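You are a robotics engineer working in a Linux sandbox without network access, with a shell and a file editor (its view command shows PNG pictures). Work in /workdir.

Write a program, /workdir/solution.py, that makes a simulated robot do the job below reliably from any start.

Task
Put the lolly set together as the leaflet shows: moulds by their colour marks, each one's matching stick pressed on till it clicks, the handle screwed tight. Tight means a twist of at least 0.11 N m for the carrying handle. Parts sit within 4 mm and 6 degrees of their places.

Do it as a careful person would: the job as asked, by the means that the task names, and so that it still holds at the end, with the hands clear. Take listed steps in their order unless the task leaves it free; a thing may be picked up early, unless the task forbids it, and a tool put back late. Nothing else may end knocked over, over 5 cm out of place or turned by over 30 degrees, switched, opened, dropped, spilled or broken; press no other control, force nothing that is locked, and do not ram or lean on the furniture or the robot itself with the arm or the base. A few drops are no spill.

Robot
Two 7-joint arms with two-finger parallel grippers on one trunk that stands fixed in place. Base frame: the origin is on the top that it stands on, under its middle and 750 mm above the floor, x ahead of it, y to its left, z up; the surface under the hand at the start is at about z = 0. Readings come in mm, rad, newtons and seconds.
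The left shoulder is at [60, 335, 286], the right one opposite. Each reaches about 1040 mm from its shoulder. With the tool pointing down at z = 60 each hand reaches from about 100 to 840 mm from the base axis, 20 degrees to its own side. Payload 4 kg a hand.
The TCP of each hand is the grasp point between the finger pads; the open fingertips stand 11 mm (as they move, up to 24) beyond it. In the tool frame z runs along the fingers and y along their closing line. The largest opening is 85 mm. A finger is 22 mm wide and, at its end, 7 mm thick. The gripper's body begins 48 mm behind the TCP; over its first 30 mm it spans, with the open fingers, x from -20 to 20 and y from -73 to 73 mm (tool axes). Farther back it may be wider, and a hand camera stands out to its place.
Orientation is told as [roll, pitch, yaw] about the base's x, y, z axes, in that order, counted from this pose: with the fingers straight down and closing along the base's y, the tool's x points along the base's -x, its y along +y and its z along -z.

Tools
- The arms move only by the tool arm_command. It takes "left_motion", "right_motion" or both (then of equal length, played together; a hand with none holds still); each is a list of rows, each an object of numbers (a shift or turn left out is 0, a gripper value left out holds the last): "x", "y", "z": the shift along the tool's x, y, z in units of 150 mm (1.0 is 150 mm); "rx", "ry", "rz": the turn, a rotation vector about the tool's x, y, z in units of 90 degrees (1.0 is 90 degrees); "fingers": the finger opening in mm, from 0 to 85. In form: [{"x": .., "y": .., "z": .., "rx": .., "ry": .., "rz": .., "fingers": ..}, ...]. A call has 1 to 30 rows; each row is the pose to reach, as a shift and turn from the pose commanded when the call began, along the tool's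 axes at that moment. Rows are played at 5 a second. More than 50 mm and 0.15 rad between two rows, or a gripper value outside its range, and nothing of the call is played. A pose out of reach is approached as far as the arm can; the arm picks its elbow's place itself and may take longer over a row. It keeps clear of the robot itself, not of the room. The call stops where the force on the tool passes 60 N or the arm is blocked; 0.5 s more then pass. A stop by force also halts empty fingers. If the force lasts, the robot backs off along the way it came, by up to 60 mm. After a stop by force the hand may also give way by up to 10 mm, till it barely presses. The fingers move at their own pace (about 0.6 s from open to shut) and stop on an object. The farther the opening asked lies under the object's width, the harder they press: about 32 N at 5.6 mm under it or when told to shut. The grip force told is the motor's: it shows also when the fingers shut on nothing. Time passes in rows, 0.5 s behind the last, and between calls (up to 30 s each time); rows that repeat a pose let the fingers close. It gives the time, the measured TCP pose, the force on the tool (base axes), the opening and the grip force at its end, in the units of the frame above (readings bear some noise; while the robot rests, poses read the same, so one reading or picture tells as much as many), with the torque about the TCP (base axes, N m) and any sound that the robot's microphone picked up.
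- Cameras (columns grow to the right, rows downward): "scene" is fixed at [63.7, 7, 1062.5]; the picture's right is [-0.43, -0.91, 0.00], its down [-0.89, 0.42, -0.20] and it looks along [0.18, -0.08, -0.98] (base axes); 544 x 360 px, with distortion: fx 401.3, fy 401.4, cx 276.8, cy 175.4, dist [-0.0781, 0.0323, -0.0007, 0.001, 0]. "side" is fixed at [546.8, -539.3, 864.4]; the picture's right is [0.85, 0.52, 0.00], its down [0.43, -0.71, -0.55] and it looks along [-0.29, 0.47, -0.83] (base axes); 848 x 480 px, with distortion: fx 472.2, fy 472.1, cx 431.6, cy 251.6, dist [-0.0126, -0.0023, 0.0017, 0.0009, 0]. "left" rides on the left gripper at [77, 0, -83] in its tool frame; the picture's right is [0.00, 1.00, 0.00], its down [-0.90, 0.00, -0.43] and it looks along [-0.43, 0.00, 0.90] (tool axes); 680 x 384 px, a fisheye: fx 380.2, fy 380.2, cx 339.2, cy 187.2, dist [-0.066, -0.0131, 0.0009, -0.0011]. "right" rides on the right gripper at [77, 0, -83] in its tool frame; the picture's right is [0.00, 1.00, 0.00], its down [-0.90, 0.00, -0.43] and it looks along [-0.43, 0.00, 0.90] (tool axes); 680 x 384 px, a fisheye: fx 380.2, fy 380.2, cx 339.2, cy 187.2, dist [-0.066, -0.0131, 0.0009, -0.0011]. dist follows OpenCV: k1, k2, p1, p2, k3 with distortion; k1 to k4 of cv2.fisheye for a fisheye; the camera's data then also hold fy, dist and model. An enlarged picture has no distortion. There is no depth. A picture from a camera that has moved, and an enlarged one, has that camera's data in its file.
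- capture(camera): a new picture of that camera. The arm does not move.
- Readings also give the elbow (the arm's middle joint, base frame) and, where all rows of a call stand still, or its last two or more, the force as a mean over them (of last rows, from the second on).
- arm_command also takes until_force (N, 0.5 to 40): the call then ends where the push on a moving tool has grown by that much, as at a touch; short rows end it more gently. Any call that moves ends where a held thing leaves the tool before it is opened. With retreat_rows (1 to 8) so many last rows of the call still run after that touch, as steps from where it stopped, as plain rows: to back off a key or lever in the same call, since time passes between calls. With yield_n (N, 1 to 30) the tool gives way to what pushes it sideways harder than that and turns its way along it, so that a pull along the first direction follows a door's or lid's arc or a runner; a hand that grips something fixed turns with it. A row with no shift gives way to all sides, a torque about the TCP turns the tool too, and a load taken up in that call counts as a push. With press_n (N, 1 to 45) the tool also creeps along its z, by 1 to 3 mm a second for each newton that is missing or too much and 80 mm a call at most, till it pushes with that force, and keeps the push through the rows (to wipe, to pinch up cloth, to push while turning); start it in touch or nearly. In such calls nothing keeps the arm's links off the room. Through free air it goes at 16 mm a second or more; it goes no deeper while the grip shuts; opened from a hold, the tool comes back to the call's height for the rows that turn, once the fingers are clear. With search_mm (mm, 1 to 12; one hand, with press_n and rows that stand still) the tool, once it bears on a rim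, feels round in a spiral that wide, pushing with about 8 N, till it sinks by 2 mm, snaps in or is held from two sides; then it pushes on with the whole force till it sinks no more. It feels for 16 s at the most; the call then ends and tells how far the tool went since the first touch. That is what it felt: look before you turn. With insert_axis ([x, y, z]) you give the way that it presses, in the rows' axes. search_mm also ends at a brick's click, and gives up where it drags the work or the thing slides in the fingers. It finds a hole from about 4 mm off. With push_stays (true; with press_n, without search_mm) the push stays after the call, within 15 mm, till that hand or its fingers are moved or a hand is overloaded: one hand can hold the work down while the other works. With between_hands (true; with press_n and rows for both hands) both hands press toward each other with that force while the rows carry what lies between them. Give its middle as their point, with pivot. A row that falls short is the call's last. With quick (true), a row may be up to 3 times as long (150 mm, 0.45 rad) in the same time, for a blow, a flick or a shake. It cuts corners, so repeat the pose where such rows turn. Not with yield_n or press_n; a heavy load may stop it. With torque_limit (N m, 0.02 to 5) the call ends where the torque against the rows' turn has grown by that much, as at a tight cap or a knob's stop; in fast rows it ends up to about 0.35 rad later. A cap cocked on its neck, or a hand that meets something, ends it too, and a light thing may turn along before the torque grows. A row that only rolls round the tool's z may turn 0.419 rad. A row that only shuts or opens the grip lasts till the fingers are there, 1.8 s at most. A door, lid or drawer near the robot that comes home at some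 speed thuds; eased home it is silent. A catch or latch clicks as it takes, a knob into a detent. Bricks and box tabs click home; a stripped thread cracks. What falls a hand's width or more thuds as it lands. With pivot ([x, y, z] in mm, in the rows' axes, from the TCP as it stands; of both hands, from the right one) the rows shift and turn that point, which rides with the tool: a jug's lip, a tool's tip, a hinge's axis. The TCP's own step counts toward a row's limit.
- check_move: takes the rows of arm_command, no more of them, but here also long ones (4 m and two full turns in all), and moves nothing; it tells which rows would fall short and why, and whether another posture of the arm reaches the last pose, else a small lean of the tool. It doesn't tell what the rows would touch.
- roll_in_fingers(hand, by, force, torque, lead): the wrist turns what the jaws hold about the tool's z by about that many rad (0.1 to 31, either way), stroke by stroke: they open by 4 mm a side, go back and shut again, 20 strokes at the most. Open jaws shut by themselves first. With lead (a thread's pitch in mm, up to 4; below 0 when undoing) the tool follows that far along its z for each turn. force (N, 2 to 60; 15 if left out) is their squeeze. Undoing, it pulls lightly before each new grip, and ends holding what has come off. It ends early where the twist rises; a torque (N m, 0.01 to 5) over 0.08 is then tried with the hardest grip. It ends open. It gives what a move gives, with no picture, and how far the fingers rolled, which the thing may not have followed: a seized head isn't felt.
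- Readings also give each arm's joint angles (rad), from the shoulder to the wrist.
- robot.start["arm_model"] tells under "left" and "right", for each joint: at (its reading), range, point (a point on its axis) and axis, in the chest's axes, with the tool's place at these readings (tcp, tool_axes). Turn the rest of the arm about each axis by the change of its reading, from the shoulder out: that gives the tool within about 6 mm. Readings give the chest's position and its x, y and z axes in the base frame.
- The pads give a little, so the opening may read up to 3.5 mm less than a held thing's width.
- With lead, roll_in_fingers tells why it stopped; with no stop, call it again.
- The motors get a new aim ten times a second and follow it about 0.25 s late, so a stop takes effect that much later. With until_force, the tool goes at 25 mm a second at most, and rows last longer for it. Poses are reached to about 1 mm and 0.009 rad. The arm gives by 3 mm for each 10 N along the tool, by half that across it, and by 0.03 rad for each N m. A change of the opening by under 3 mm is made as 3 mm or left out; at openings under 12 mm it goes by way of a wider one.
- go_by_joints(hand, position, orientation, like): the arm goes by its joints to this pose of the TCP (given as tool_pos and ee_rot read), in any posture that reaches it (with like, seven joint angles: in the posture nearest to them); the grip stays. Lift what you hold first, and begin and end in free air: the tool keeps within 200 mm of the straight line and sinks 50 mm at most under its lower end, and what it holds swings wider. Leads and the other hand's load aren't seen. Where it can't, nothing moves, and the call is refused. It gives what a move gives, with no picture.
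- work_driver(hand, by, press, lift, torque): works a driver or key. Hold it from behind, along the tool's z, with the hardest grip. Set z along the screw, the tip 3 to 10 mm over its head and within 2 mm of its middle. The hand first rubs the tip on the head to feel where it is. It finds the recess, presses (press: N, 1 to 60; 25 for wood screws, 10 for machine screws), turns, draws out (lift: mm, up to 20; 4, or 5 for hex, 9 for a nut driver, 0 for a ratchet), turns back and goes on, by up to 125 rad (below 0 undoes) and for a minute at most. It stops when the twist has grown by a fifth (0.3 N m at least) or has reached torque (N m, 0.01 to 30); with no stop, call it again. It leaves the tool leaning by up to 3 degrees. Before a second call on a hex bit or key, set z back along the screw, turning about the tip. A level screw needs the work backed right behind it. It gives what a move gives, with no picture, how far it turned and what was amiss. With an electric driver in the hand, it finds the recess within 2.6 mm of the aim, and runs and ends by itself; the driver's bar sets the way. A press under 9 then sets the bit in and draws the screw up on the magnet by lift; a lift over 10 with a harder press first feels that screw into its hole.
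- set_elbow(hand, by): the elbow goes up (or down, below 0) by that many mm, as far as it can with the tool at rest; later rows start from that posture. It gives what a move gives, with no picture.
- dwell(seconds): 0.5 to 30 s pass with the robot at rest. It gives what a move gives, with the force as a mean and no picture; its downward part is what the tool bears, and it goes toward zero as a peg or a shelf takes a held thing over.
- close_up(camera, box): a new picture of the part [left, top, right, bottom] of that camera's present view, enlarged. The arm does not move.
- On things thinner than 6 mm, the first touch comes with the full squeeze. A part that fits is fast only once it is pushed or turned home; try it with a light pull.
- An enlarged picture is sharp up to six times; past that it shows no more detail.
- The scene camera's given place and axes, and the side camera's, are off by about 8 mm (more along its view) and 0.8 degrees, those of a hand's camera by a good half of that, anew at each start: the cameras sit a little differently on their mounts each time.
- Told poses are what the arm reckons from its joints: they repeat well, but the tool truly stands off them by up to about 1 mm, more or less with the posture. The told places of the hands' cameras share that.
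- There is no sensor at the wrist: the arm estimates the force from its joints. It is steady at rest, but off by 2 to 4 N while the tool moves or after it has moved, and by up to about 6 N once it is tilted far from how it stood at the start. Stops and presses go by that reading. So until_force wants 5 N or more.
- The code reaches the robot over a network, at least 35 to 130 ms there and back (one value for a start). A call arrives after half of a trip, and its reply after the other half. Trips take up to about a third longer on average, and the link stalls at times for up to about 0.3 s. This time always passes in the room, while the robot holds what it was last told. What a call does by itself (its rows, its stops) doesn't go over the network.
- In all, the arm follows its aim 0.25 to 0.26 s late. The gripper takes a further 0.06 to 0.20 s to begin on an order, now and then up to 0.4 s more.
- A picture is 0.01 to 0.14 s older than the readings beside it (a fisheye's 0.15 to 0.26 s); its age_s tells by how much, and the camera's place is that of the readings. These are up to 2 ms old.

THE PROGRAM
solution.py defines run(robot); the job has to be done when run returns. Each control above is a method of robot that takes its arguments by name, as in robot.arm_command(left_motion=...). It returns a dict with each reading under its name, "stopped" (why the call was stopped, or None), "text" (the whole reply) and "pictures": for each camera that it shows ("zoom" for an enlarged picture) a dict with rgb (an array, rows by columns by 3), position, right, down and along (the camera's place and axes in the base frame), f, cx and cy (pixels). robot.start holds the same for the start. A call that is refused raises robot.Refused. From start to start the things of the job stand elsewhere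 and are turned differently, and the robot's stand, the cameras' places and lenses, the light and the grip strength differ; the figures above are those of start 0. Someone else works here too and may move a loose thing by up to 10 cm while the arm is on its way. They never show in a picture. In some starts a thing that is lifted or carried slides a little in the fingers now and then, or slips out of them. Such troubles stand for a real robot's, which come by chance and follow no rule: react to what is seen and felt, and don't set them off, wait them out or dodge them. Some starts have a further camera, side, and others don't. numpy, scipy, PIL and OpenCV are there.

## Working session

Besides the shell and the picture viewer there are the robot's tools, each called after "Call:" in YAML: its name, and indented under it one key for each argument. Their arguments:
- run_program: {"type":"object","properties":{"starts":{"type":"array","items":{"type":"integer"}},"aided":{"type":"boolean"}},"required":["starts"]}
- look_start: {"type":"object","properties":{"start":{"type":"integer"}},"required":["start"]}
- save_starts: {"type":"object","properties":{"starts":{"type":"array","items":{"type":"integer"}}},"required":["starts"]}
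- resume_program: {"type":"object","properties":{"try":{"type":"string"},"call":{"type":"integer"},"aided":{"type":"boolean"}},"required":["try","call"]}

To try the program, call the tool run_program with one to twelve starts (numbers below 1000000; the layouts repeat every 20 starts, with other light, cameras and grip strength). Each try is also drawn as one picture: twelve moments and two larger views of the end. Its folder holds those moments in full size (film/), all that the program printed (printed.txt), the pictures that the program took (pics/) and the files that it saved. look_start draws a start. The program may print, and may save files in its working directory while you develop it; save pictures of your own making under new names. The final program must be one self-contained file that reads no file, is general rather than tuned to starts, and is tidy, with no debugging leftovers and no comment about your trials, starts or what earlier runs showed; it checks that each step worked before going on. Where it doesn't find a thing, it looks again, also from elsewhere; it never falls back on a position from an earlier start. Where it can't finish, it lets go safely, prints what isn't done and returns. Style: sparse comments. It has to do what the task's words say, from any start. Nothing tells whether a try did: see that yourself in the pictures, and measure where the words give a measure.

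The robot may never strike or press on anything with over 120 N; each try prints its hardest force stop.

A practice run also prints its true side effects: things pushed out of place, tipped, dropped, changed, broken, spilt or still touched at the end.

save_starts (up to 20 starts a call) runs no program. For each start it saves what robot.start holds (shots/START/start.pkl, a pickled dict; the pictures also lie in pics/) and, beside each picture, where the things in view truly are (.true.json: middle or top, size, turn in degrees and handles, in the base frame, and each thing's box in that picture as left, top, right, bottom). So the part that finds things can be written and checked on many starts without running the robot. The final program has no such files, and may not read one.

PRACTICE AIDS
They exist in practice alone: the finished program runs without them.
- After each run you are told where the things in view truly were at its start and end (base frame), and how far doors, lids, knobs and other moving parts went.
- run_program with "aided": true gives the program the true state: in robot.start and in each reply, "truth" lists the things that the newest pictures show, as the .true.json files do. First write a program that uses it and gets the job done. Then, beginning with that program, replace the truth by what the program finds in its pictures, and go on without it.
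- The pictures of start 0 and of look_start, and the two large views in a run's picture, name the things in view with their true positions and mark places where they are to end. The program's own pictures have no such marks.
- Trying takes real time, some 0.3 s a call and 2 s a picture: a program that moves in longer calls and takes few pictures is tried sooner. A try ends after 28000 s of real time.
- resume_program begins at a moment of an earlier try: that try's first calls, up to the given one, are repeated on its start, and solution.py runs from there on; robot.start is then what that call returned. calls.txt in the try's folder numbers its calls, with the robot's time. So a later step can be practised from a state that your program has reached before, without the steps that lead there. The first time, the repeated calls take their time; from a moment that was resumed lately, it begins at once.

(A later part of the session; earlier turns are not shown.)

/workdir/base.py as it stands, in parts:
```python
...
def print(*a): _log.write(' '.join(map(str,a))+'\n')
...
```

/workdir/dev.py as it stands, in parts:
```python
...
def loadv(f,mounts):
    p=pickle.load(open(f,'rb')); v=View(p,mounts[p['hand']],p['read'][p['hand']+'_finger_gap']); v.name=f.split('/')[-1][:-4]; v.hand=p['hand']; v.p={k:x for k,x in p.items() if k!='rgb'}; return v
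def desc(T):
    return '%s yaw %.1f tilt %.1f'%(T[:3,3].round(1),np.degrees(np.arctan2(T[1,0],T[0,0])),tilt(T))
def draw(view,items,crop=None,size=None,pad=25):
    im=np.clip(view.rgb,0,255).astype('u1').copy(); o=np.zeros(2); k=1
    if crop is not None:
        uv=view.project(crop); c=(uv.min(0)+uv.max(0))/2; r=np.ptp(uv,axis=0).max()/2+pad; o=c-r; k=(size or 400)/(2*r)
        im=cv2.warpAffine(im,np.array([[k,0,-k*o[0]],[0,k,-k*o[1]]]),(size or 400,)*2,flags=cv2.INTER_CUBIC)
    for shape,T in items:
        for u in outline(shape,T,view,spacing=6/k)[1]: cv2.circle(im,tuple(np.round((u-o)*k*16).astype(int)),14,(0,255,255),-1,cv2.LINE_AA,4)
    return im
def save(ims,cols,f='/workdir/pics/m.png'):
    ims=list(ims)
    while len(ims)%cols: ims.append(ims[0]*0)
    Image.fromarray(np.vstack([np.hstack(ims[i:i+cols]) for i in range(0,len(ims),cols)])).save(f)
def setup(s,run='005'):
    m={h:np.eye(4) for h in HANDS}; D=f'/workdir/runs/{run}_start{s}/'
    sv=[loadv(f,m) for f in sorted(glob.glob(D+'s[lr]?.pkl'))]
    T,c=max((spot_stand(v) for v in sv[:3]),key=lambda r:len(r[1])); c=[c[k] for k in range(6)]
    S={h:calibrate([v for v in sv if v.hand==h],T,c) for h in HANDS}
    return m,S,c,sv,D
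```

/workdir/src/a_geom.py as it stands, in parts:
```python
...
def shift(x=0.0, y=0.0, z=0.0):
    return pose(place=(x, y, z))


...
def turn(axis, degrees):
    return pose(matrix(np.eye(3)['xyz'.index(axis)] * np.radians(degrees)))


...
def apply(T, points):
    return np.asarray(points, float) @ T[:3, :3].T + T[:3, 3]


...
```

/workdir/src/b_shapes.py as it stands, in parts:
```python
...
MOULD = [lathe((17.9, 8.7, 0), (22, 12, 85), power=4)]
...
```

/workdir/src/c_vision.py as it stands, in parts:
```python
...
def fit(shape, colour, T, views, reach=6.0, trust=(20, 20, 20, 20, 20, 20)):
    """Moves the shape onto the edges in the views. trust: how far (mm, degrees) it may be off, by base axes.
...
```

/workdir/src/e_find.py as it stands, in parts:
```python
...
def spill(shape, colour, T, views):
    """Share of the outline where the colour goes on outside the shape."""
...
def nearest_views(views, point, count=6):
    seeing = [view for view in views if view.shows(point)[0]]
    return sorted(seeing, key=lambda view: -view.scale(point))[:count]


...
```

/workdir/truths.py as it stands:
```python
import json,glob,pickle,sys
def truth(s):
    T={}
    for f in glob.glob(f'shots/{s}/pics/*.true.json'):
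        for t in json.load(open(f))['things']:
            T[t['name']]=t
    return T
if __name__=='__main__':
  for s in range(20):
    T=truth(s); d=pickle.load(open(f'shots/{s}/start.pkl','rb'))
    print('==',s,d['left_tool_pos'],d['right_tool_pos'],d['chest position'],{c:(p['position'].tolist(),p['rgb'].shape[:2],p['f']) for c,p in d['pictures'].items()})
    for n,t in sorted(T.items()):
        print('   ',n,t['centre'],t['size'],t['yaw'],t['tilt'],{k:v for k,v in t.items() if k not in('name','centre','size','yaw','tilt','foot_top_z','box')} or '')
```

```bash
cd /workdir; cat src/a_geom.py src/b_shapes.py src/c_vision.py
```

```text
"""Puts the lolly set together: moulds into the stand, sticks onto them, then the carrying handle."""
import cv2
import numpy as np
from scipy import ndimage
from scipy.optimize import least_squares
from scipy.spatial import ConvexHull, cKDTree
from scipy.spatial.transform import Rotation

HANDS = ('left', 'right')
SIDE = {'left': 1, 'right': -1}
OTHER = {'left': 'right', 'right': 'left'}
COLOURS = ('yellow', 'orange', 'red', 'purple', 'blue', 'green')  # in the leaflet's order


class Setback(Exception):
    """A step did not work out and has to be planned anew."""


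# ---------------------------------------------------------------- poses (4 x 4, mm, degrees)

def pose(rotation=np.eye(3), place=(0, 0, 0)):
    T = np.eye(4)
    T[:3, :3], T[:3, 3] = rotation, place
    return T


def shift(x=0.0, y=0.0, z=0.0):
    return pose(place=(x, y, z))


def matrix(rotvec):
    return cv2.Rodrigues(np.asarray(rotvec, float))[0]


def turn(axis, degrees):
    return pose(matrix(np.eye(3)['xyz'.index(axis)] * np.radians(degrees)))


def rotvec(T):
    return Rotation.from_matrix(T[:3, :3]).as_rotvec()


def inverse(T):
    return pose(T[:3, :3].T, -T[:3, :3].T @ T[:3, 3])


def apply(T, points):
    return np.asarray(points, float) @ T[:3, :3].T + T[:3, 3]


def norm(v):
    return np.linalg.norm(v, axis=-1)


def angle(a, b):
    return np.degrees(np.arccos(np.clip(np.dot(a, b) / (norm(a) * norm(b)), -1, 1)))


def wrap(degrees):
    return (degrees + 180) % 360 - 180


def ramp(x, zero, one):
    return np.clip((x - zero) / (one - zero), 0, 1)


def swing(a, b):
    """Rotation vector of the shortest turn from direction a to direction b."""
    axis = np.cross(a, b)
    return axis / max(norm(axis), 1e-9) * np.arctan2(norm(axis), np.dot(a, b))


def tilt(T):
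    return angle(T[:3, 2], (0, 0, 1))


def nudged(T, step, about):
    """T shifted by step[:3] and turned by step[3:] about a point, all in base axes."""
    R = matrix(step[3:])
    return pose(R, about + step[:3] - R @ about) @ T


def upright(T, about=(0, 0, 0)):
    return nudged(T, np.r_[0, 0, 0, swing(T[:3, 2], (0, 0, 1))], apply(T, about))


def apart(A, B, points):
    return norm(apply(A, points) - apply(B, points)).max()


# ---------------------------------------------------------------- shapes: lists of convex pieces

def ring(a, b, z, power=2.0, count=28):
    t = np.linspace(0, 2 * np.pi, count, endpoint=False)
    c, s = np.cos(t), np.sin(t)
    r = (abs(c) ** power + abs(s) ** power) ** (-1 / power)
    return np.c_[a * r * c, b * r * s, np.full(count, float(z))]


def lathe(*levels, power=2.0):
    return np.vstack([ring(a, b, z, power) for a, b, z in levels])


def slab(half_thickness, *levels):
    return np.array([(sx * w, sy * half_thickness, z) for w, z in levels for sx in (-1, 1) for sy in (-1, 1)])


def box(low, high):
    return np.array([(x, y, z) for x in (low[0], high[0]) for y in (low[1], high[1]) for z in (low[2], high[2])], float)


BOARD, DECK, BOSS = 10.0, 57.0, 69.0
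PLACES = [(row, column) for row in (1, -1) for column in (1, 0, -1)]
MARKS = [box((56 * r - 5, 68 * c - 18, DECK), (56 * r + 5, 68 * c + 18, DECK))[::2] for r, c in PLACES]
STAND = [box((-65, -113, 0), (65, 113, DECK))]
MOULD = [lathe((17.9, 8.7, 0), (22, 12, 85), power=4)]
STICK_TOP = [lathe((26, 15.6, 0), (26, 15.6, 4), (25, 14.6, 5), power=4),
             slab(3.4, (7.8, 4), (11, 38.5), (9.5, 43.5), (5.5, 46))]
STICK = STICK_TOP + [lathe((19, 9.3, 0), (15.5, 7, -6), power=4), slab(1.3, (6, 0), (6, -55), (4.8, -58.5), (2, -60))]
HANDLE = [lathe((2.5, 2.5, 0), (3.9, 3.9, 1.5), (3.9, 3.9, 10)), lathe((6, 6, 10), (6, 6, 105)),
          lathe((13, 13, 105), (16, 16, 108), (16, 16, 122), (13, 13, 125))]
CAMERA = pose(np.array([[0, 1, 0], [-0.902, 0, -0.4317], [-0.4317, 0, 0.902]]).T, (77, 0, -83))


def fingertip(gap):
    """How far the fingertips stand beyond the TCP at this opening."""
    return np.interp(gap, (0, 24, 50, 70, 85), (24, 24, 21.5, 16.5, 11))


def finger_boxes(gap):
    g, tip = gap / 2, fingertip(gap)
    half = [((-11, g, tip - 38), (11, g + 7, tip)), ((-8, g, tip - 38), (8, g + 13, tip - 6)),
            ((-15, g, tip - 52), (15, g + 32, tip - 38)), ((-20, 0.5 * g, -80), (20, 62 + 0.26 * g, tip - 52))]
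    return np.array(half + [((a[0], -b[1], a[2]), (b[0], -a[1], b[2])) for a, b in half])


# ---------------------------------------------------------------- pictures

HUES = {'red': (-18, -10, 9, 15), 'orange': (11, 17, 30, 34), 'yellow': (38.5, 43, 54, 62),
        'green': (98, 106, 140, 155), 'blue': (195, 205, 228, 238), 'purple': (250, 262, 300, 318)}
PALEST = {'red': 0.36, 'orange': 0.42, 'yellow': 0.38, 'green': 0.26, 'blue': 0.34, 'purple': 0.26}


def sample(image, uv, outside=0.0):
    uv = uv.astype(np.float32)
    return cv2.remap(image, uv[..., 0], uv[..., 1], cv2.INTER_LINEAR, borderValue=outside)


def fill(mask, uv, value=1):
    cv2.fillConvexPoly(mask, cv2.convexHull(np.round(uv * 16).astype(np.int32)), value, shift=4)


class View:
    """An enlarged hand-camera picture; mount is that camera's shared correction."""

    def __init__(self, picture, mount, gap):
        u, _, v = np.linalg.svd(np.array([picture['right'], picture['down'], picture['along']], float).T)
        self.told, self.mount = pose(u @ v, picture['position']), mount
        self.f, self.centre = picture['f'], np.array([picture['cx'], picture['cy']])
        rgb = cv2.GaussianBlur(picture['rgb'].astype(np.float32), (0, 0), 0.7)
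        some = rgb[::4, ::4].reshape(-1, 3)
        grey = some[(np.ptp(some, axis=1) < 0.25 * some.max(1)) & (some.max(1) > 80) & (some.max(1) < 245)]
        if len(grey) > 500:
            rgb /= np.median(grey / grey.mean(1, keepdims=True), axis=0)
        self.rgb, self.maps = rgb, {}
        hidden = np.zeros(rgb.shape[:2], np.uint8)
        for low, high in finger_boxes(gap):
            fill(hidden, self.pixels(apply(inverse(CAMERA @ mount), box(low - 2.5, high + 2.5))))
        self.clear = 1 - hidden

    @property
    def place(self):
        return self.told @ self.mount

    def pixels(self, local):
        return local[..., :2] / np.maximum(local[..., 2:], 5.0) * self.f + self.centre

    def project(self, points):
        return self.pixels(apply(inverse(self.place), points))

    def on_level(self, uv, z):
        rays = np.c_[(uv - self.centre) / self.f, np.ones(len(uv))] @ self.place[:3, :3].T
        return self.place[:3, 3] + rays * ((z - self.place[2, 3]) / rays[:, 2])[:, None]

    def scale(self, point):
        return self.f / max(apply(inverse(self.place), point)[2], 5.0)

    def shows(self, points):
        return sample(self.clear, self.project(points).reshape(1, -1, 2))[0] > 0.5

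    def colour(self, name):
        """How surely each pixel has this colour, 0 to 255."""
        if name not in self.maps:
            hue, sat, value = cv2.split(cv2.cvtColor(self.rgb / 255, cv2.COLOR_RGB2HSV))
            hue = (hue + 30) % 360 - 30
            a, b, c, d = HUES[name]
            palest = PALEST[name] + (0.022 * np.maximum(hue - 20, 0) if name == 'orange' else 0)
            sure = ramp(hue, a, b) * ramp(hue, d, c) * ramp(sat - palest, -0.07, 0.07) * ramp(sat * value, 0.015, 0.04)
            self.maps[name] = (255 * sure).astype(np.uint8)
        return self.maps[name]


def outline(shape, T, view, spacing=4.0):
    """Points on the shape's silhouette: in its own frame, in pixels, their normals and their piece."""
    C = inverse(view.place) @ T
    hulls, found = [], []
    for number, piece in enumerate(shape):
        uv = view.pixels(apply(C, piece))
        corners = cv2.convexHull(uv.astype(np.float32), returnPoints=False).ravel()
        following = np.roll(corners, -1)
        sides = uv[following] - uv[corners]
        length = norm(sides) + 1e-9
        normals = np.c_[sides[:, 1], -sides[:, 0]] / length[:, None]
        hulls.append((normals, (normals * uv[corners]).sum(1)))
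        ends = np.cumsum(length)
        count = int(np.clip(ends[-1] / spacing, 8, 160))
        along = (np.arange(count) + 0.5) * ends[-1] / count
        k = np.searchsorted(ends, along)
        part = ((ends[k] - along) / length[k])[:, None]
        points = piece[corners[k]] * part + piece[following[k]] * (1 - part)
        found.append((points, view.pixels(apply(C, points)), normals[k], np.full(count, number)))
    points, uv, normals, owner = map(np.concatenate, zip(*found))
    keep = sample(view.clear, uv[None])[0] > 0.5
    for number, (n, d) in enumerate(hulls):
        keep &= (owner == number) | ((uv @ n.T - d).max(1) > 0.5)
    return points[keep], uv[keep], normals[keep], owner[keep]


def find_edges(view, uv, normals, colours, reach):
    """Offset in pixels of the likeliest edge along each normal, and how clear that edge is."""
    steps = np.arange(-reach - 4, reach + 5)
    line = uv[:, None] + steps[:, None] * normals[:, None]
    across = normals[:, None, ::-1] * (1, -1)
    rgb = sum(sample(view.rgb, line + k * across) for k in (-1.5, 0, 1.5)) / 3
    rise = np.gradient(np.log(rgb + 25), axis=1)
    strength = norm(rise - (0 if colours is None else 0.6) * rise.mean(2, keepdims=True))
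    clear = strength / (strength + (0.03 if colours is None else 0.04))
    if colours is not None:
        inside = np.zeros(strength.shape)
        for name in set(colours):
            inside[colours == name] = sample(view.colour(name), line[colours == name]) / 255
        inside = ndimage.uniform_filter1d(inside, 3, axis=1)
        clear *= np.roll(inside, 3, 1) * (1 - np.roll(inside, -3, 1))
    clear *= ndimage.minimum_filter1d(sample(view.clear, line), 7, axis=1)
    clear *= strength >= ndimage.maximum_filter1d(strength, 3, axis=1)
    k = 4 + (clear * np.exp(-0.5 * (steps / reach) ** 2))[:, 4:-4].argmax(1)
    rows = np.arange(len(uv))
    a, b, c = (strength[rows, k + j] for j in (-1, 0, 1))
    return steps[k] + np.clip(0.5 * (c - a) / np.maximum(2 * b - a - c, 1e-6), -0.5, 0.5), clear[rows, k]


def fit(shape, colour, T, views, reach=6.0, trust=(20, 20, 20, 20, 20, 20)):
    """Moves the shape onto the edges in the views. trust: how far (mm, degrees) it may be off, by base axes.
    Returns the pose and the share of the outline that lies on edges."""
    middle = np.vstack(shape).mean(0)
    stiffness = 1 / np.r_[trust[:3], np.radians(trust[3:])] ** 2
    names = None if colour is None else np.broadcast_to(colour, len(shape))
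    gone, share = np.zeros(6), 0.0
    for width in np.maximum(reach * np.array([1, 1, 0.7, 0.5, 0.35, 0.25, 0.2, 0.2]), 1.0):
        about, rows = apply(T, middle), []
        for view in views:
            points, uv, normals, owner = outline(shape, T, view)
            if not len(uv):
                continue
            scale = view.scale(about)
            span = max(2, int(round(width * scale)))
            offset, weight = find_edges(view, uv, normals, None if names is None else names[owner], span)
            world = apply(T, points)
            local = apply(inverse(view.place), world)
            g = np.c_[normals, -(normals * local[:, :2]).sum(1) / local[:, 2]] * view.f / local[:, 2:]
            g = g @ view.place[:3, :3].T
            hit = (weight > 0.15) & (abs(offset) < max(1.2, 0.6 * scale))
            rows.append((np.c_[g, np.cross(world - about, g)], offset, weight, np.full(len(uv), 0.35 * span), hit))
        if not rows:
            return T, 0.0
        J, offset, weight, spread, hit = map(np.concatenate, zip(*rows))
        step, share = np.zeros(6), hit.mean()
        for _ in range(4):
            w = weight / (spread ** 2 + (offset - J @ step) ** 2)
            step = np.linalg.solve(J.T * w @ J + np.diag(stiffness), J.T @ (w * offset) - stiffness * gone)
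        T, gone = nudged(T, step, about), gone + step
    return T, share
```

```bash
cd /workdir; cat src/d_stand.py src/e_find.py
```

```text
# ---------------------------------------------------------------- the stand, and the cameras' mounts

FLAT = (20, 20, 0.01, 0.01, 0.01, 20)


def spot_stand(view):
    """The stand's pose and the colours of those of its marks that this view shows."""
    seen = []
    for name in COLOURS:
        for blob in cv2.findContours((view.colour(name) > 128).astype(np.uint8), cv2.RETR_EXTERNAL, cv2.CHAIN_APPROX_NONE)[0]:
            if len(blob) > 25:
                flat = view.on_level(blob[:, 0].astype(float), DECK)[:, :2].astype(np.float32)
                middle, size, heading = cv2.minAreaRect(flat)
                if 30 < max(size) < 41 and 6 < min(size) < 14 and cv2.contourArea(flat) > 0.7 * size[0] * size[1]:
                    seen.append((name, np.array(middle), (heading + 90 * (size[0] < size[1])) % 180 - 90))
    middles = np.array([mark.mean(0) for mark in MARKS])
    best = None, {}
    for _, middle, heading in seen:
        for mark in middles:
            T = shift(*middle) @ turn('z', heading) @ shift(*-mark[:2])
            pairs = {k: s for k, m in enumerate(apply(T, middles)[:, :2]) for s in seen if norm(s[1] - m) < 14}
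            if len(pairs) > max(3, len(best[1])) and len({PLACES[k][1] for k in pairs} - {0}) == 2:
                a, b = middles[list(pairs), :2], np.array([s[1] for s in pairs.values()])
                yaw = np.angle(((b - b.mean(0)) @ (1, 1j) * ((a - a.mean(0)) @ (1, -1j))).sum(), deg=True)
                best = shift(*b.mean(0)) @ turn('z', yaw) @ shift(*-a.mean(0)), {k: s[0] for k, s in pairs.items()}
    return best


def calibrate(views, stand, colours):
    """Corrects the mount of one hand's camera from its views of the marks; returns the stand's pose."""
    corners = np.vstack(MARKS)
    fits = [(view, *fit(MARKS, colours, stand, [view], reach=12)) for view in views]
    seen = [(view, view.project(apply(T, corners))) for view, T, share in fits if share > 0.6]
    if len(seen) < 3:
        raise Setback('the colour marks were not seen well enough')

    def small(v):
        return pose(matrix(v[3:] / 300), v[:3])

    def moved(x):
        return shift(*x[:2]) @ stand @ turn('z', x[2])

    def errors(x):
        points = apply(moved(x), corners)
        misfit = [view.pixels(apply(inverse(view.told @ small(x[3:9] + e)), points)) - uv
                  for (view, uv), e in zip(seen, x[9:].reshape(-1, 6))]
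        return np.r_[np.ravel(misfit) / 0.3, x[3:9] / 5, x[9:] / 0.35]

    x = least_squares(errors, np.zeros(9 + 6 * len(seen))).x
    if abs(x[9:]).max() > 2:
        raise Setback('the views of the stand do not agree')
    views[0].mount[:] = small(x[3:9])
    return moved(x)


# ---------------------------------------------------------------- finding the parts

WORK_AREA = (90, 660), (-760, 760)


def grid(*axes):
    return np.stack(np.meshgrid(*axes, indexing='ij'), -1)


def spill(shape, colour, T, views):
    """Share of the outline where the colour goes on outside the shape."""
    outside = [np.zeros(1)]
    for view in views:
        _, uv, normals, _ = outline(shape, T, view)
        if len(uv):
            outside.append(sample(view.colour(colour), (uv + normals * (2 + 2 * view.scale(T[:3, 3])))[None])[0])
    return np.concatenate(outside).mean() / 255


def nearest_views(views, point, count=6):
    seeing = [view for view in views if view.shows(point)[0]]
    return sorted(seeing, key=lambda view: -view.scale(point))[:count]


def evidence(view, colour, known):
    """Per pixel, how much speaks for a loose part of this colour; known things of the colour say nothing."""
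    blank = 1 - view.clear
    for piece in known:
        fill(blank, view.project(piece))
    blank = cv2.dilate(blank, np.ones((5, 5), np.uint8))
    others = np.max([view.colour(name) for name in COLOURS if name != colour], axis=0) / 255
    own = view.colour(colour) / 255
    return ((own - 0.4 * (1 - others * (1 - own))) * (1 - blank)).astype(np.float32)


def coloured_spots(views, maps):
    """Middles of the lumps of space that have the colour in nearly all views."""
    cells = grid(np.arange(*WORK_AREA[0], 7.0), np.arange(*WORK_AREA[1], 7.0), np.arange(6.0, 160, 9))
    votes = np.array([sample(m, view.project(cells).reshape(len(cells), -1, 2)) for view, m in zip(views, maps)])
    pro, contra = (votes > 0.15).sum(0), (votes < -0.15).sum(0)
    labels, count = ndimage.label(((pro >= 2) & (pro >= 1.5 * contra)).reshape(cells.shape[:3]), np.ones((3, 3, 3)))
    lumps = [cells[labels == k + 1] for k in range(count)]
    return [lump.mean(0) for lump in sorted(lumps, key=len, reverse=True)[:6] if len(lump) >= 10]


def match(shape, attitudes, spot, views, maps, keep=3):
    """The poses near spot whose silhouettes cover the most evidence."""
    middle = (np.vstack(shape).min(0) + np.vstack(shape).max(0)) / 2
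    places = spot + grid(*[np.arange(-28, 29, 3.5)] * 2, np.arange(-35, 36, 5.0)).reshape(-1, 3)
    crops = []
    for view, m in zip(views, maps):
        zoom, centre = 0.45 / view.scale(spot), view.project(spot)
        crop = sample(m, centre + (grid(*[np.arange(-50, 51)] * 2)[..., ::-1]) / zoom)
        crops.append((view, zoom, centre, crop, (view.project(places)[None] - centre) * zoom + 50))
    found = []
    for attitude in attitudes:
        T = attitude @ shift(*-middle)
        total = np.where(places[:, 2] + apply(T, np.vstack(shape))[:, 2].min() < -6, -1e6, 0.0)
        for view, zoom, centre, crop, where in crops:
            mask = np.zeros((65, 65), np.float32)
            for piece in shape:
                fill(mask, (view.project(apply(T, piece) + spot) - centre) * zoom * 0.96 + 32)
            total += sample(cv2.filter2D(crop, -1, mask, borderType=cv2.BORDER_CONSTANT), where)[0]
        found.append((total.max(), shift(*places[total.argmax()]) @ T))
    return [T for _, T in sorted(found, key=lambda f: -f[0])[:keep]]


def find_coloured(kind, colour, views, known):
    """The pose of a loose mould or stick, standing, leaning or lying; None if it is not in the views."""
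    maps = {view: evidence(view, colour, known) for view in views}
    spots = coloured_spots(views, list(maps.values()))
    standing = [turn('z', yaw) for yaw in range(0, 180, 12)]
    fallen = [turn('z', heading) @ turn('x', lean) @ turn('z', roll)
              for heading in range(0, 360, 15) for lean in (22, 45, 70, 90, 110) for roll in (0, 90)]
    fallen += [T @ turn('x', 180) for T in standing]
    whole, top = (MOULD, MOULD) if kind == 'mould' else (STICK, STICK_TOP)
    best = 0.4, None
    for shape, attitudes, keep in ((top, standing, 2), (whole, fallen, 6)):
        for spot in spots:
            near = nearest_views(views, spot)
            for T in match(shape, attitudes, spot, near, [maps[view] for view in near], keep):
                T = fit(shape, colour, T, near)[0]
                T, share = fit(shape, colour, T, near, reach=3)
                best = max(best, (share - 2 * spill(shape, colour, T, near), T), key=lambda b: b[0])
        if best[0] > 0.75:
            break
    return best[1]


def handle_guesses(view, count=4):
    """Places and headings where a picture, laid flat on the table, shows a plain shaft with a knob."""
    cell, half = 1.5, 210
    origin = view.on_level(np.array([view.rgb.shape[1::-1]]) * (0.5, 0.42), 15)[0]
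    steps = np.arange(-half, half + 1) * cell
    uv = view.project(origin + grid(steps, steps, [0.0])[:, :, 0].transpose(1, 0, 2))
    rgb = sample(cv2.GaussianBlur(view.rgb, (0, 0), 0.4 * cell * view.scale(origin)), uv)
    plain = sample(view.clear, uv) * ramp(np.ptp(rgb, axis=2) / (rgb.max(2) + 1), 0.3, 0.18) * ramp(rgb.max(2), 35, 60)
    layers = np.dstack([np.log(rgb[..., 2] + 25), plain]).astype(np.float32)

    def mean(image, length, width, x=0.0, y=0.0):
        blurred = cv2.blur(image, (int(length / cell) | 1, int(width / cell) | 1))
        return np.roll(blurred, (-round(x / cell), -round(y / cell)), (1, 0))

    found = []
    for heading in range(0, 180, 3):
        M = cv2.getRotationMatrix2D((half, half), heading, 1)
        light, grey = cv2.split(cv2.warpAffine(layers, M, layers.shape[:2]))
        gy, gx = map(abs, np.gradient(light))
        along = cv2.dilate(gy / (gy + 2 * gx + 0.015), np.ones((2, 1), np.uint8))
        across = cv2.dilate(gx / (gx + 2 * gy + 0.015), np.ones((1, 3), np.uint8))
        shaft = np.sqrt(abs(mean(along, 88, 1, y=-6) * mean(along, 88, 1, y=6))) * mean(grey * ramp(gx, 0.06, 0.02), 88, 5)
        for way in (1, -1):
            knob = (mean(along, 15, 3, 58 * way, 15) + mean(along, 15, 3, 58 * way, -15) + mean(across, 1, 24, 68 * way)
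                    + mean(across, 1, 7, 47 * way, 11) / 2 + mean(across, 1, 7, 47 * way, -11) / 2) / 4
            beyond = (mean(along, 24, 1, -74 * way, 6) + mean(along, 24, 1, -74 * way, -6)) / 2
            score = shaft * knob * mean(grey, 12, 22, 58 * way) * (1 - 0.7 * beyond)
            _, value, _, at = cv2.minMaxLoc(score)
            place = origin[:2] + (cv2.invertAffineTransform(M) @ (*at, 1) - half) * cell
            found.append((value, place, heading + 90 - 90 * way))
    guesses = []
    for guess in sorted(found, key=lambda f: -f[0]):
        if len(guesses) < count and all(norm(guess[1] - g[1]) > 15 or abs(wrap(guess[2] - g[2])) > 15 for g in guesses):
            guesses.append(guess)
    return guesses


def plainness(T, views):
    """Share of the handle's middle line that looks evenly white or grey."""
    line, shares = apply(T, [(0, 0, z) for z in np.r_[14:98:3, 110:121:3]]), []
    for view in views:
        rgb = sample(view.rgb, view.project(line)[None])[0][view.shows(line)]
        if len(rgb) > 3:
            even = abs(np.gradient(np.log(rgb[:, 2] + 25))) < 0.07
            shares.append(np.mean(even & (np.ptp(rgb, axis=1) < 0.25 * rgb.max(1)) & (rgb.max(1) > 45)))
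    return np.mean(shares) if shares else 0.0


def find_handle(views):
    guesses = sorted((guess for view in views for guess in handle_guesses(view)), key=lambda g: -g[0])
    best = 0.5, None
    for _, place, heading in guesses[:10]:
        near = nearest_views(views, np.r_[place, 15], 5)
        for height, rise in ((11, 6), (16, 0), (16, 10), (21, 6)) if len(near) > 1 else ():
            T = shift(*place, height) @ turn('z', heading) @ turn('y', 90 - rise) @ shift(z=-57.5)
            T = fit(HANDLE, None, T, near, reach=4)[0]
            T, share = fit(HANDLE, None, T, near, reach=2)
            best = max(best, (share * plainness(T, near), T), key=lambda b: b[0])
    return best[1]


# ---------------------------------------------------------------- everything else on the table

def edge_points(view, others):
    """Points in space on the edges of one picture, by matching small patches in the others."""
    light = np.log(view.rgb + 25)
    rise = norm(np.dstack(np.gradient(light, axis=(0, 1)))) * cv2.erode(view.clear, np.ones((9, 9), np.uint8), borderValue=0)
    size = min(rise.shape) // 4
    blocks = rise[:4 * size, :4 * size].reshape(size, 4, size, 4).swapaxes(1, 2).reshape(size, size, 16)
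    row, column = np.nonzero(blocks.max(2) > 0.06)
    within = blocks.argmax(2)[row, column]
    uv = np.c_[4 * column + within % 4, 4 * row + within // 4].astype(float)
    if not len(uv):
        return np.zeros((0, 3))
    patch = grid([-3, -1, 1, 3], [-3, -1, 1, 3]).reshape(-1, 2)

    def signature(image, centres):
        values = sample(image, centres[:, None] + patch)
        values = (values - values.mean(1, keepdims=True)).reshape(len(uv), -1)
        return values / (norm(values)[:, None] + 0.03)

    own, eye = signature(light, uv), view.place[2, 3]
    levels = eye - 1 / np.linspace(1 / (eye + 12), 1 / (eye - 270), 130)
    images = [np.log(other.rgb + 25) for other in others]
    likeness = np.zeros((len(levels), len(uv)))
    for k, z in enumerate(levels):
        points = view.on_level(uv, z)
        each = np.sort([(own * signature(image, o.project(points))).sum(1) for o, image in zip(others, images)], axis=0)
        likeness[k] = each[-3:].mean(0)
    best = likeness.argmax(0)
    rival = np.where(abs(levels[:, None] - levels[best]) > 14, likeness, 0).max(0)
    sure = (likeness.max(0) > 0.7) & (likeness.max(0) > rival + 0.08)
    return view.on_level(uv[sure], levels[best[sure]])


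def surroundings(views):
    """Points on whatever rises from the table: edges that several views agree on, and the wooden boards."""
    clouds = [edge_points(view, sorted(views, key=lambda v: norm(v.place[:3, 3] - view.place[:3, 3]))[1:5]) for view in views]
    points = np.vstack(clouds)
    support = sum(cKDTree(cloud).query(points, distance_upper_bound=7)[0] < 7 for cloud in clouds if len(cloud))
    cells = grid(np.arange(*WORK_AREA[0], 3.0), np.arange(*WORK_AREA[1], 3.0), [BOARD])[:, :, 0]
    wood, bare = np.zeros((2, *cells.shape[:2]))
    for view in views:
        uv = view.project(cells)
        hue, sat, _ = cv2.split(cv2.cvtColor(sample(view.rgb, uv) / 255, cv2.COLOR_RGB2HSV))
        wood += sample(view.clear, uv) * ((abs(hue - 34) < 6) & (sat > 0.24) & (sat < 0.62))
        bare += sample(view.clear, uv) * (sat < 0.16)
    boards = ndimage.binary_opening(ndimage.binary_fill_holes(wood > np.maximum(bare, 1)), np.ones((9, 9)))
    return np.vstack([points[(support >= 3) & (points[:, 2] > 4)], cells[boards]])
```

```bash
cd /workdir; cat src/g_arms.py dev.py t2.py exp_head.py
```

```text
# ---------------------------------------------------------------- moving the arms

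UPPER_ARM, FOREARM, WRIST_TO_TCP = 421.0, 314.5, 310.0
TRAVEL = 285.0
DOWN = np.array([0, 0, -1.0])
TOOL_AT_REST = np.diag([-1.0, 1.0, -1.0])


def pointing(heading, pitch=0.0):
    """Fingers down with the camera's side toward heading; pitch swings the fingers to that side."""
    return turn('z', heading) @ turn('y', -pitch) @ turn('x', 180)


def aimed(attitude, target, distance):
    """The tool pose in which the hand's camera looks at target from that distance."""
    return shift(*(target - apply(attitude @ CAMERA, (0, 0, distance)))) @ attitude


def posture(hand, T):
    """Shoulder-to-wrist distance, wrist bend and wrist roll with the elbow up."""
    span = apply(T, (0, 0, -WRIST_TO_TCP)) - (60, 331 * SIDE[hand], 286)
    distance = norm(span)
    out = span / distance
    up = out * out[2] - (0, 0, 1)
    along = np.clip((FOREARM ** 2 - UPPER_ARM ** 2 + distance ** 2) / (2 * distance), -FOREARM, FOREARM)
    forearm = (along * out + np.sqrt(FOREARM ** 2 - along ** 2) * up / norm(up)) @ T[:3, :3]
    return distance, angle(forearm, (0, 0, 1)), np.degrees(np.arctan2(forearm[1], forearm[0]))


def strain(hand, T):
    """0 for an easy pose, 1 at the edge of what the arm surely reaches."""
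    distance, bend, roll = posture(hand, T)
    return max(0, (272 - distance) / 18, (distance - 660) / 55, (bend - 95) / 17, (30 - bend) / 18, (abs(roll) - 125) / 35)


def route(hand, start, goal, roll, step):
    """Poses from start to goal, turning the way that the wrist allows, and the wrist's roll at the end."""
    def split(T):
        lean = swing(DOWN, T[:3, 2])
        x = matrix(-lean) @ T[:3, 0]
        return np.r_[T[:3, 3], lean, np.degrees(np.arctan2(x[1], x[0]))]

    a, b = split(start), split(goal)
    ways = []
    for extra in (0, -360, 360):
        b[6] = a[6] + wrap(b[6] - a[6]) + extra
        count = max(norm(b[:3] - a[:3]) / step, (norm(b[3:6] - a[3:6]) + np.radians(abs(b[6] - a[6]))) / 0.135)
        poses = [pose(matrix(v[3:6]), v[:3]) @ pointing(v[6]) for v in np.linspace(a, b, int(count) + 2)]
        rolls = np.unwrap([roll] + [posture(hand, T)[2] for T in poses], period=360)
        ways.append((poses[1:], rolls[-1]))
        if abs(rolls[-1]) <= max(180, abs(rolls[1]) + 10):
            return ways[-1]
    return min(ways, key=lambda way: abs(way[1]))


class Arms:
    def __init__(self, robot):
        self.robot, self.readings = robot, robot.start
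        self.mounts = {hand: np.eye(4) for hand in HANDS}

    def call(self, control, **arguments):
        try:
            self.readings = getattr(self.robot, control)(**arguments)
        except self.robot.Refused as refusal:
            raise Setback(f'{control} was refused: {refusal}') from refusal
        return self.readings

    def tool(self, hand):
        attitude = Rotation.from_euler('xyz', self.readings[f'{hand}_ee_rot']).as_matrix()
        return pose(attitude @ TOOL_AT_REST, self.readings[f'{hand}_tool_pos'])

    def gap(self, hand):
        return self.readings[f'{hand}_finger_gap']

    def force(self, hand):
        return np.array(self.readings[f'{hand}_contact_force'], float)

    def rows(self, hand, poses, fingers=None):
        back, rows = inverse(self.tool(hand)), []
        for T in poses:
            step = back @ T
            values = np.r_[step[:3, 3] / 150, rotvec(step) / (np.pi / 2)].round(6)
            rows.append(dict(zip(('x', 'y', 'z', 'rx', 'ry', 'rz'), values.tolist())))
            if fingers is not None:
                rows[-1]['fingers'] = float(np.clip(fingers, 0, 85))
        return rows

    def play(self, paths, fingers=None, **options):
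        length = max(map(len, paths.values()))
        paths = {hand: poses + poses[-1:] * (length - len(poses)) for hand, poses in paths.items()}
        for chunk in np.array_split(np.arange(length), (length + 21) // 22):
            motions = {f'{hand}_motion': self.rows(hand, [poses[k] for k in chunk], fingers) for hand, poses in paths.items()}
            if self.call('arm_command', **motions, **options)['stopped']:
                break
        return self.readings

    def path(self, hand, goals, step=45.0):
        poses = [self.tool(hand)]
        roll = -SIDE[hand] * np.degrees(self.readings[f'{hand}_joint angles'][6])
        for goal in goals:
            more, roll = route(hand, poses[-1], goal, roll, step)
            poses += more
        return poses[1:] + poses[-1:]

    def move(self, hand, *goals, step=45.0, fingers=None, **options):
        return self.play({hand: self.path(hand, goals, step)}, fingers, **options)

    def overhead(self, hand, goal):
        """Waypoints to goal that cross the table only at a safe height."""
        here = self.tool(hand)
        raised = [shift(z=TRAVEL - T[2, 3]) @ T for T in (here, goal) if T[2, 3] < TRAVEL - 5]
        return raised + [goal]

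    def travel(self, goals, fingers=None):
        reply = self.play({hand: self.path(hand, self.overhead(hand, goal)) for hand, goal in goals.items()}, fingers)
        if reply['stopped']:
            raise Setback(f"the arm was stopped: {reply['stopped']}")

    def grip(self, hand, opening):
        return self.play({hand: [self.tool(hand)] * 2}, opening)

    def look(self, hand, points=None, half=230):
        """A picture from the hand's camera, enlarged to hold these points."""
        lens = self.robot.start['pictures'][hand]
        height, width = lens['rgb'].shape[:2]
        low, high = np.array([lens['cx'] - half, 0]), np.array([lens['cx'] + half, 0.75 * height])
        if points is not None:
            local = apply(inverse(self.tool(hand) @ CAMERA @ self.mounts[hand]), points)
            off = norm(local[:, :2])[:, None] + 1e-6
            uv = local[:, :2] / off * np.arctan2(off, local[:, 2:]) * lens['f'] + (lens['cx'], lens['cy'])
            middle, half = (uv.min(0) + uv.max(0)) / 2, np.clip(np.ptp(uv, axis=0).max() / 2 + 30, 110, 260)
            middle = np.clip(middle, 0, (width, height))
            low, high = np.maximum(middle - half, 0), np.minimum(middle + half, (width, height))
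        picture = self.robot.close_up(camera=hand, box=[int(v) for v in (*low, *high)])['pictures']['zoom']
        return View(picture, self.mounts[hand], self.gap(hand))


import glob,pickle,time,sys
for _f in sorted(glob.glob('/workdir/src/*.py')): exec(compile(open(_f).read(),_f,'exec'))
from PIL import Image
from truths import truth
np.set_printoptions(suppress=True,precision=2,linewidth=200)
def loadv(f,mounts):
    p=pickle.load(open(f,'rb')); v=View(p,mounts[p['hand']],p['read'][p['hand']+'_finger_gap']); v.name=f.split('/')[-1][:-4]; v.hand=p['hand']; v.p={k:x for k,x in p.items() if k!='rgb'}; return v
def desc(T):
    return '%s yaw %.1f tilt %.1f'%(T[:3,3].round(1),np.degrees(np.arctan2(T[1,0],T[0,0])),tilt(T))
def draw(view,items,crop=None,size=None,pad=25):
    im=np.clip(view.rgb,0,255).astype('u1').copy(); o=np.zeros(2); k=1
    if crop is not None:
        uv=view.project(crop); c=(uv.min(0)+uv.max(0))/2; r=np.ptp(uv,axis=0).max()/2+pad; o=c-r; k=(size or 400)/(2*r)
        im=cv2.warpAffine(im,np.array([[k,0,-k*o[0]],[0,k,-k*o[1]]]),(size or 400,)*2,flags=cv2.INTER_CUBIC)
    for shape,T in items:
        for u in outline(shape,T,view,spacing=6/k)[1]: cv2.circle(im,tuple(np.round((u-o)*k*16).astype(int)),14,(0,255,255),-1,cv2.LINE_AA,4)
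    return im
def save(ims,cols,f='/workdir/pics/m.png'):
    ims=list(ims)
    while len(ims)%cols: ims.append(ims[0]*0)
    Image.fromarray(np.vstack([np.hstack(ims[i:i+cols]) for i in range(0,len(ims),cols)])).save(f)
def setup(s,run='005'):
    m={h:np.eye(4) for h in HANDS}; D=f'/workdir/runs/{run}_start{s}/'
    sv=[loadv(f,m) for f in sorted(glob.glob(D+'s[lr]?.pkl'))]
    T,c=max((spot_stand(v) for v in sv[:3]),key=lambda r:len(r[1])); c=[c[k] for k in range(6)]
    S={h:calibrate([v for v in sv if v.hand==h],T,c) for h in HANDS}
    return m,S,c,sv,D
from dev import *
for s in map(int,sys.argv[1:]):
    m,S,c,sv,D=setup(s); tr=truth(s); vs=[loadv(f,m) for f in sorted(glob.glob(D+'v??.pkl'))]
    out=[]; P={}; t=time.time()
    for kind in('mould','stick'):
        for col in COLOURS:
            T=find_coloured(kind,col,vs,[apply(S['left'],MARKS[c.index(col)])]); g=tr[f'{col} lolly {kind}']; P[kind,col]=T
            if T is None: out.append(col[0]+kind[0]+' NONE'); continue
            e=apply(T,(0,0,42.5 if kind=='mould' else -7))-g['centre']; dy=(np.degrees(np.arctan2(T[1,0],T[0,0]))-g['yaw']+90)%180-90
            sh=MOULD if kind=='mould' else STICK_TOP; near=nearest_views(vs,T[:3,3])
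            out.append('%s%s %.1f/%.0f/%.0f q%.2f'%(col[0],kind[0],norm(e),dy,tilt(T)-g['tilt'],fit(sh,col,T,near,2)[1]-2*spill(sh,col,T,near)))
    t1=time.time(); T=find_handle(vs); g=tr['carrying handle']; P['handle',None]=T
    if T is None: out.append('H NONE')
    else:
        near=nearest_views(vs,T[:3,3],5); out.append('H %.1f/%.0f q%.2f %.2f'%(norm(apply(T,(0,0,62.5))-g['centre']),tilt(T)-g['tilt'],fit(HANDLE,None,T,near,2)[1],plainness(T,near)))
    t2=time.time(); C=surroundings(vs)
    print(s,' | '.join(out),'t %.0f %.0f %.0f'%(t1-t,t2-t1,time.time()-t2),len(C),flush=True)
    pickle.dump((S,c,P,C),open(f'/tmp/world{s}.pkl','wb'))
_log=open('log.txt','w',buffering=1)
def log(*a): _log.write(' '.join(map(str,a))+'\n')
np.set_printoptions(suppress=True,precision=2,linewidth=200)
def desc(T):
    return '%s yaw %.1f tilt %.1f'%(T[:3,3].round(1),np.degrees(np.arctan2(T[1,0],T[0,0])),tilt(T))
import pickle
_skip=('tool_pos','ee_rot','contact_force','ft_torque','finger_gap','grip_force','joint angles','elbow','chest','time:','joints allow','mean force','stopped in')
class Rec:
    def __init__(s,r): s._r=r; s.start=r.start; s.Refused=r.Refused; s.n=0; s.last=r.start; s.f=open('rec.pkl','wb'); pickle.dump(r.start,s.f); s.name=None
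    def __getattr__(s,name):
        def f(**kw):
            s.n+=1
            try: r=getattr(s._r,name)(**kw)
            except s.Refused as e:
                log('#%d'%s.n,name,'REFUSED',e); pickle.dump((name,kw,str(e)),s.f); s.f.flush(); raise
            q=dict(r); q['pictures']={c:{k:v for k,v in p.items() if k!='rgb'} for c,p in r['pictures'].items()}
            pickle.dump((name,kw,q),s.f); s.f.flush()
            if name=='close_up':
                h=kw['camera']; log('#%d'%s.n,'pic',h,kw['box'])
                if s.name:
                    pickle.dump({**r['pictures']['zoom'],'hand':h,'read':{k:v for k,v in {**s.last,**r}.items() if k!='pictures'}},open(s.name+'.pkl','wb')); s.name=None
                s.truth=r.get('truth')
            elif name=='check_move': log('#%d'%s.n,r['text'])
            else:
                s.last=r
                hs=[h for h in HANDS if h+'_motion' in kw or kw.get('hand')==h] or HANDS
                log('#%d'%s.n,'t%.0f'%r['time'],name[:4],{k:(len(v) if k.endswith('motion') else v) for k,v in kw.items()},*['%s F%s M%s gap %s/%s'%(r[h+'_tool_pos'],r[h+'_contact_force'],r[h+'_ft_torque'],r[h+'_finger_gap'],r[h+'_grip_force']) for h in hs],'STOP '+str(r['stopped']).split('; the commanded')[0].replace('the force on the tool changed by as much as was asked','touch') if r['stopped'] else '','|'.join(l for l in r['text'].split('\n') if not any(k in l for k in _skip)))
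            return r
        return f
```

```bash
cd /workdir; cat exp2.py | head -150; ls /tmp/world*; ps aux | grep t2.py | head -3
```

```text
def run(robot):
    r,A,shot=setup0(robot); h='right'
    tr=lambda *n:log([(t['name'],t['centre'],t['yaw'],t['tilt'],{k:v for k,v in t.items() if k not in('name','centre','size','yaw','tilt','foot_top_z','box')}) for t in r.truth if any(k in t['name'] for k in n)])
    S=shift(295.7,-62.2)
    G=shift(316.3,-367.5,95-22+24)@pointing(91)
    A.travel({h:shift(z=70)@G},fingers=50)
    A.move(h,G,step=15); A.grip(h,0)
    P=S@shift(32,68,8+85-22+24)@pointing(90)
    A.travel({h:shift(z=65)@P,'left':shift(350,330,330)@pointing(0)})
    A.move(h,shift(z=-3)@P,step=5,until_force=8)
    A.grip(h,36); A.travel({h:shift(380,-330,330)@pointing(0)})
    h='left'
    K=shift(229.5,181,82)@turn('z',1)
    G=K@shift(z=7+24)@pointing(-90)
    log(posture(h,G))
    A.travel({h:G@shift(z=-60)},fingers=40); v=shot(h,apply(K,np.vstack(STICK_TOP)),'b0')
    K2,sh=fit(STICK_TOP,'red',K@turn('z',90),[v],trust=(3,3,1,1,1,3)); log(desc(K2),sh); G=K2@turn('z',-90)@shift(z=7+24)@pointing(-90)
    A.move(h,G,step=15); A.grip(h,0)
    H=inverse(A.tool(h))@K2
    A.move(h,shift(z=100)@G,step=15)
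    P=S@shift(32,68,93)@turn('z',90)
    A.travel({h:shift(z=75)@P@inverse(H),'right':aimed(pointing(-90,-40),P[:3,3]+(0,0,10),300)})
    v=shot(h,apply(P,[[0,0,120],[0,0,-30]]),'b3'); K3,sh=fit(STICK,'red',A.tool(h)@H,[v]); log(desc(A.tool(h)@H),desc(K3),sh)
    A.move(h,shift(z=-10)@P@inverse(H),step=4,until_force=7); shot('right',apply(P,[[0,0,50],[0,0,-20]]),'b6'); tr('red')
    A.move(h,shift(z=-10)@P@inverse(H),step=2,until_force=15); shot('right',apply(P,[[0,0,50],[0,0,-20]]),'b7'); tr('red')
    for n in (20,30,45):
        A.play({h:[A.tool(h)]*6},press_n=n); shot('right',apply(P,[[0,0,50],[0,0,-20]]),f'b8{n}'); tr('red')
    A.grip(h,30); A.travel({h:shift(350,330,330)@pointing(0),'right':shift(380,-250,330)@pointing(0)})
    h='right'
    tip=np.array([463,-140.7,4.3]); ax=np.array([428.5,-192,15.2])-tip; ax/=norm(ax); y=np.cross(ax,[0,0,1]); y/=norm(y)
    T=pose(np.array([np.cross(y,ax),y,ax]).T,tip); log(T)
    G=T@shift(z=72)@pointing(0,-90)@shift(z=-14); log(G,posture(h,G))
    A.travel({h:G@shift(z=-70)},fingers=40); v=shot(h,apply(T,np.vstack(HANDLE)),'h0')
    T2,sh=fit(HANDLE,None,T,[v],reach=4,trust=(3,3,1,1,1,3)); log(desc(T2),sh)
    A.move(h,G,step=15); A.grip(h,0); H=inverse(A.tool(h))@T
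    X=shift(330,-50,290)@pointing(-90,-45)
    A.travel({h:X}); v=shot(h,apply(X@H,np.vstack(HANDLE)),'h1'); T=A.tool(h)@H
    T2,sh=fit(HANDLE,None,T,[v],reach=4,trust=(3,3,3,3,3,3)); log(desc(T),desc(T2),sh)
    h='left'
    gs=[shift(z=106+23.5)@pointing(a) for a in range(0,360,90)]; g=max(gs,key=lambda g:(T@g)[0,0]); log(posture(h,T@g),posture('right',X))
    A.travel({h:T@g@shift(z=-60)},fingers=55); v2=shot(h,apply(T,np.vstack(HANDLE)),'h2')
    T2,sh=fit(HANDLE,None,T,[v,v2],reach=4,trust=(3,3,3,3,3,3)); log(desc(T),desc(T2),sh)
    r.check_move(left_motion=A.rows(h,[T2@g])); r.check_move(left_motion=A.rows(h,[T2@g@shift(z=k) for k in (4,8,12,16,20,30)]))
    A.move(h,T2@g,step=10); shot(h,apply(T,np.vstack(HANDLE)),'h3'); A.grip(h,0); A.grip('right',45); H=inverse(A.tool(h))@T2
    A.move('right',X@shift(z=-80),shift(350,-330,330)@pointing(-90))
    P=S@shift(z=69)
    P=max([P@turn('z',a) for a in range(0,360,10)],key=lambda P:-(P@inverse(H))[1,0])
    A.travel({h:shift(z=12)@P@inverse(H),'right':aimed(pointing(-70,-40),P[:3,3]+(0,0,50),280)})
    v=shot(h,apply(P,[[0,0,140],[0,0,-20]]),'h4'); v2=shot('right',apply(P,[[0,0,140],[0,0,-20]]),'h5'); tr('handle','stand'); T=A.tool(h)@H
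    for vs in([v],[v2],[v,v2]):
        T2,sh=fit(HANDLE,None,T,vs,reach=4,trust=(3,3,3,3,3,3)); log(desc(T),desc(T2),sh)
    H=inverse(A.tool(h))@T2
    A.move(h,shift(z=6)@P@inverse(H),step=4)
    A.move(h,shift(z=-14)@P@inverse(H),step=2,until_force=6); shot('right',apply(P,[[0,0,40],[0,0,-20]]),'h6'); tr('handle','stand')
    A.call('roll_in_fingers',hand=h,by=6,lead=1.5); shot('right',apply(P,[[0,0,140],[0,0,-20]]),'h7'); tr('handle','stand')
    A.call('roll_in_fingers',hand=h,by=31,lead=1.5,torque=0.18); shot('right',apply(P,[[0,0,140],[0,0,-20]]),'h8'); tr('handle','stand')
    A.move(h,shift(z=60)@A.tool(h));shot('right',apply(P,[[0,0,140],[0,0,-20]]),'h9'); tr('handle','stand')
/tmp/world0.pkl
/tmp/world1.pkl
/tmp/world11.pkl
/tmp/world13.pkl
/tmp/world14.pkl
/tmp/world15.pkl
/tmp/world6.pkl
/tmp/world8.pkl
/tmp/world9.pkl
agent     2138  0.0  0.0   4320  2688 ?        S    14:02   0:00 grep t2.py
```

```bash
cd /workdir; cat > t3.py <<'E'
from dev import *
s=int(sys.argv[1]); cols=sys.argv[2:]
m,S,c,sv,D=setup(s); tr=truth(s); vs=[loadv(f,m) for f in sorted(glob.glob(D+'v??.pkl'))]
ims=[]
for col in cols:
    g=tr[f'{col} lolly mould']; G=shift(*g['centre'])@turn('z',g['yaw'])@shift(z=-42.5)
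    near=nearest_views(vs,G[:3,3]); T,sh=fit(MOULD,col,G,near,3)
    print(col,desc(G),'|',desc(T),sh,spill(MOULD,col,T,near),[ (v.name,round(fit(MOULD,col,G,[v],3)[1],2)) for v in near])
    ims+=[draw(v,[(MOULD,G)],apply(G,MOULD[0]),250,15) for v in (near*2)[:6]]
save(ims,6)
E
python t3.py 14 red green yellow blue
```

```text
red [ 313.  -315.    10.5] yaw -90.0 tilt 0.0 | [ 308.6 -315.5    7.7] yaw -91.8 tilt 3.3 0.3761904761904762 0.0035498559613418826 [('vr0', np.float64(0.84)), ('vr2', np.float64(0.73)), ('vr4', np.float64(0.87)), ('vl0', np.float64(0.56)), ('vr1', np.float64(0.52)), ('vr3', np.float64(0.55))]
green [311.  173.    0.5] yaw -130.0 tilt 0.0 | [308.9 167.5  -5.2] yaw -122.0 tilt 4.9 0.4305555555555556 0.020896877269426288 [('vl3', np.float64(0.61)), ('vl1', np.float64(0.74)), ('vr0', np.float64(0.51)), ('vl4', np.float64(0.6)), ('vl2', np.float64(0.77)), ('vl0', np.float64(0.7))]
yellow [420.  399.   10.5] yaw -110.0 tilt 0.0 | [421.8 400.8   8.9] yaw -105.5 tilt 2.0 0.4895833333333333 0.029482881235395712 [('vl3', np.float64(0.94)), ('vl1', np.float64(0.78)), ('vl4', np.float64(0.72)), ('vl2', np.float64(0.76)), ('vl0', np.float64(0.84))]
blue [ 270.  -159.     0.5] yaw -122.0 tilt 0.0 | [ 266.7 -156.6   -2.3] yaw -120.3 tilt 2.6 0.49047619047619045 0.0 [('vl1', np.float64(0.44)), ('vr0', np.float64(0.5)), ('vr2', np.float64(0.41)), ('vr4', np.float64(0.79)), ('vl2', np.float64(0.23)), ('vl0', np.float64(0.67))]
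```

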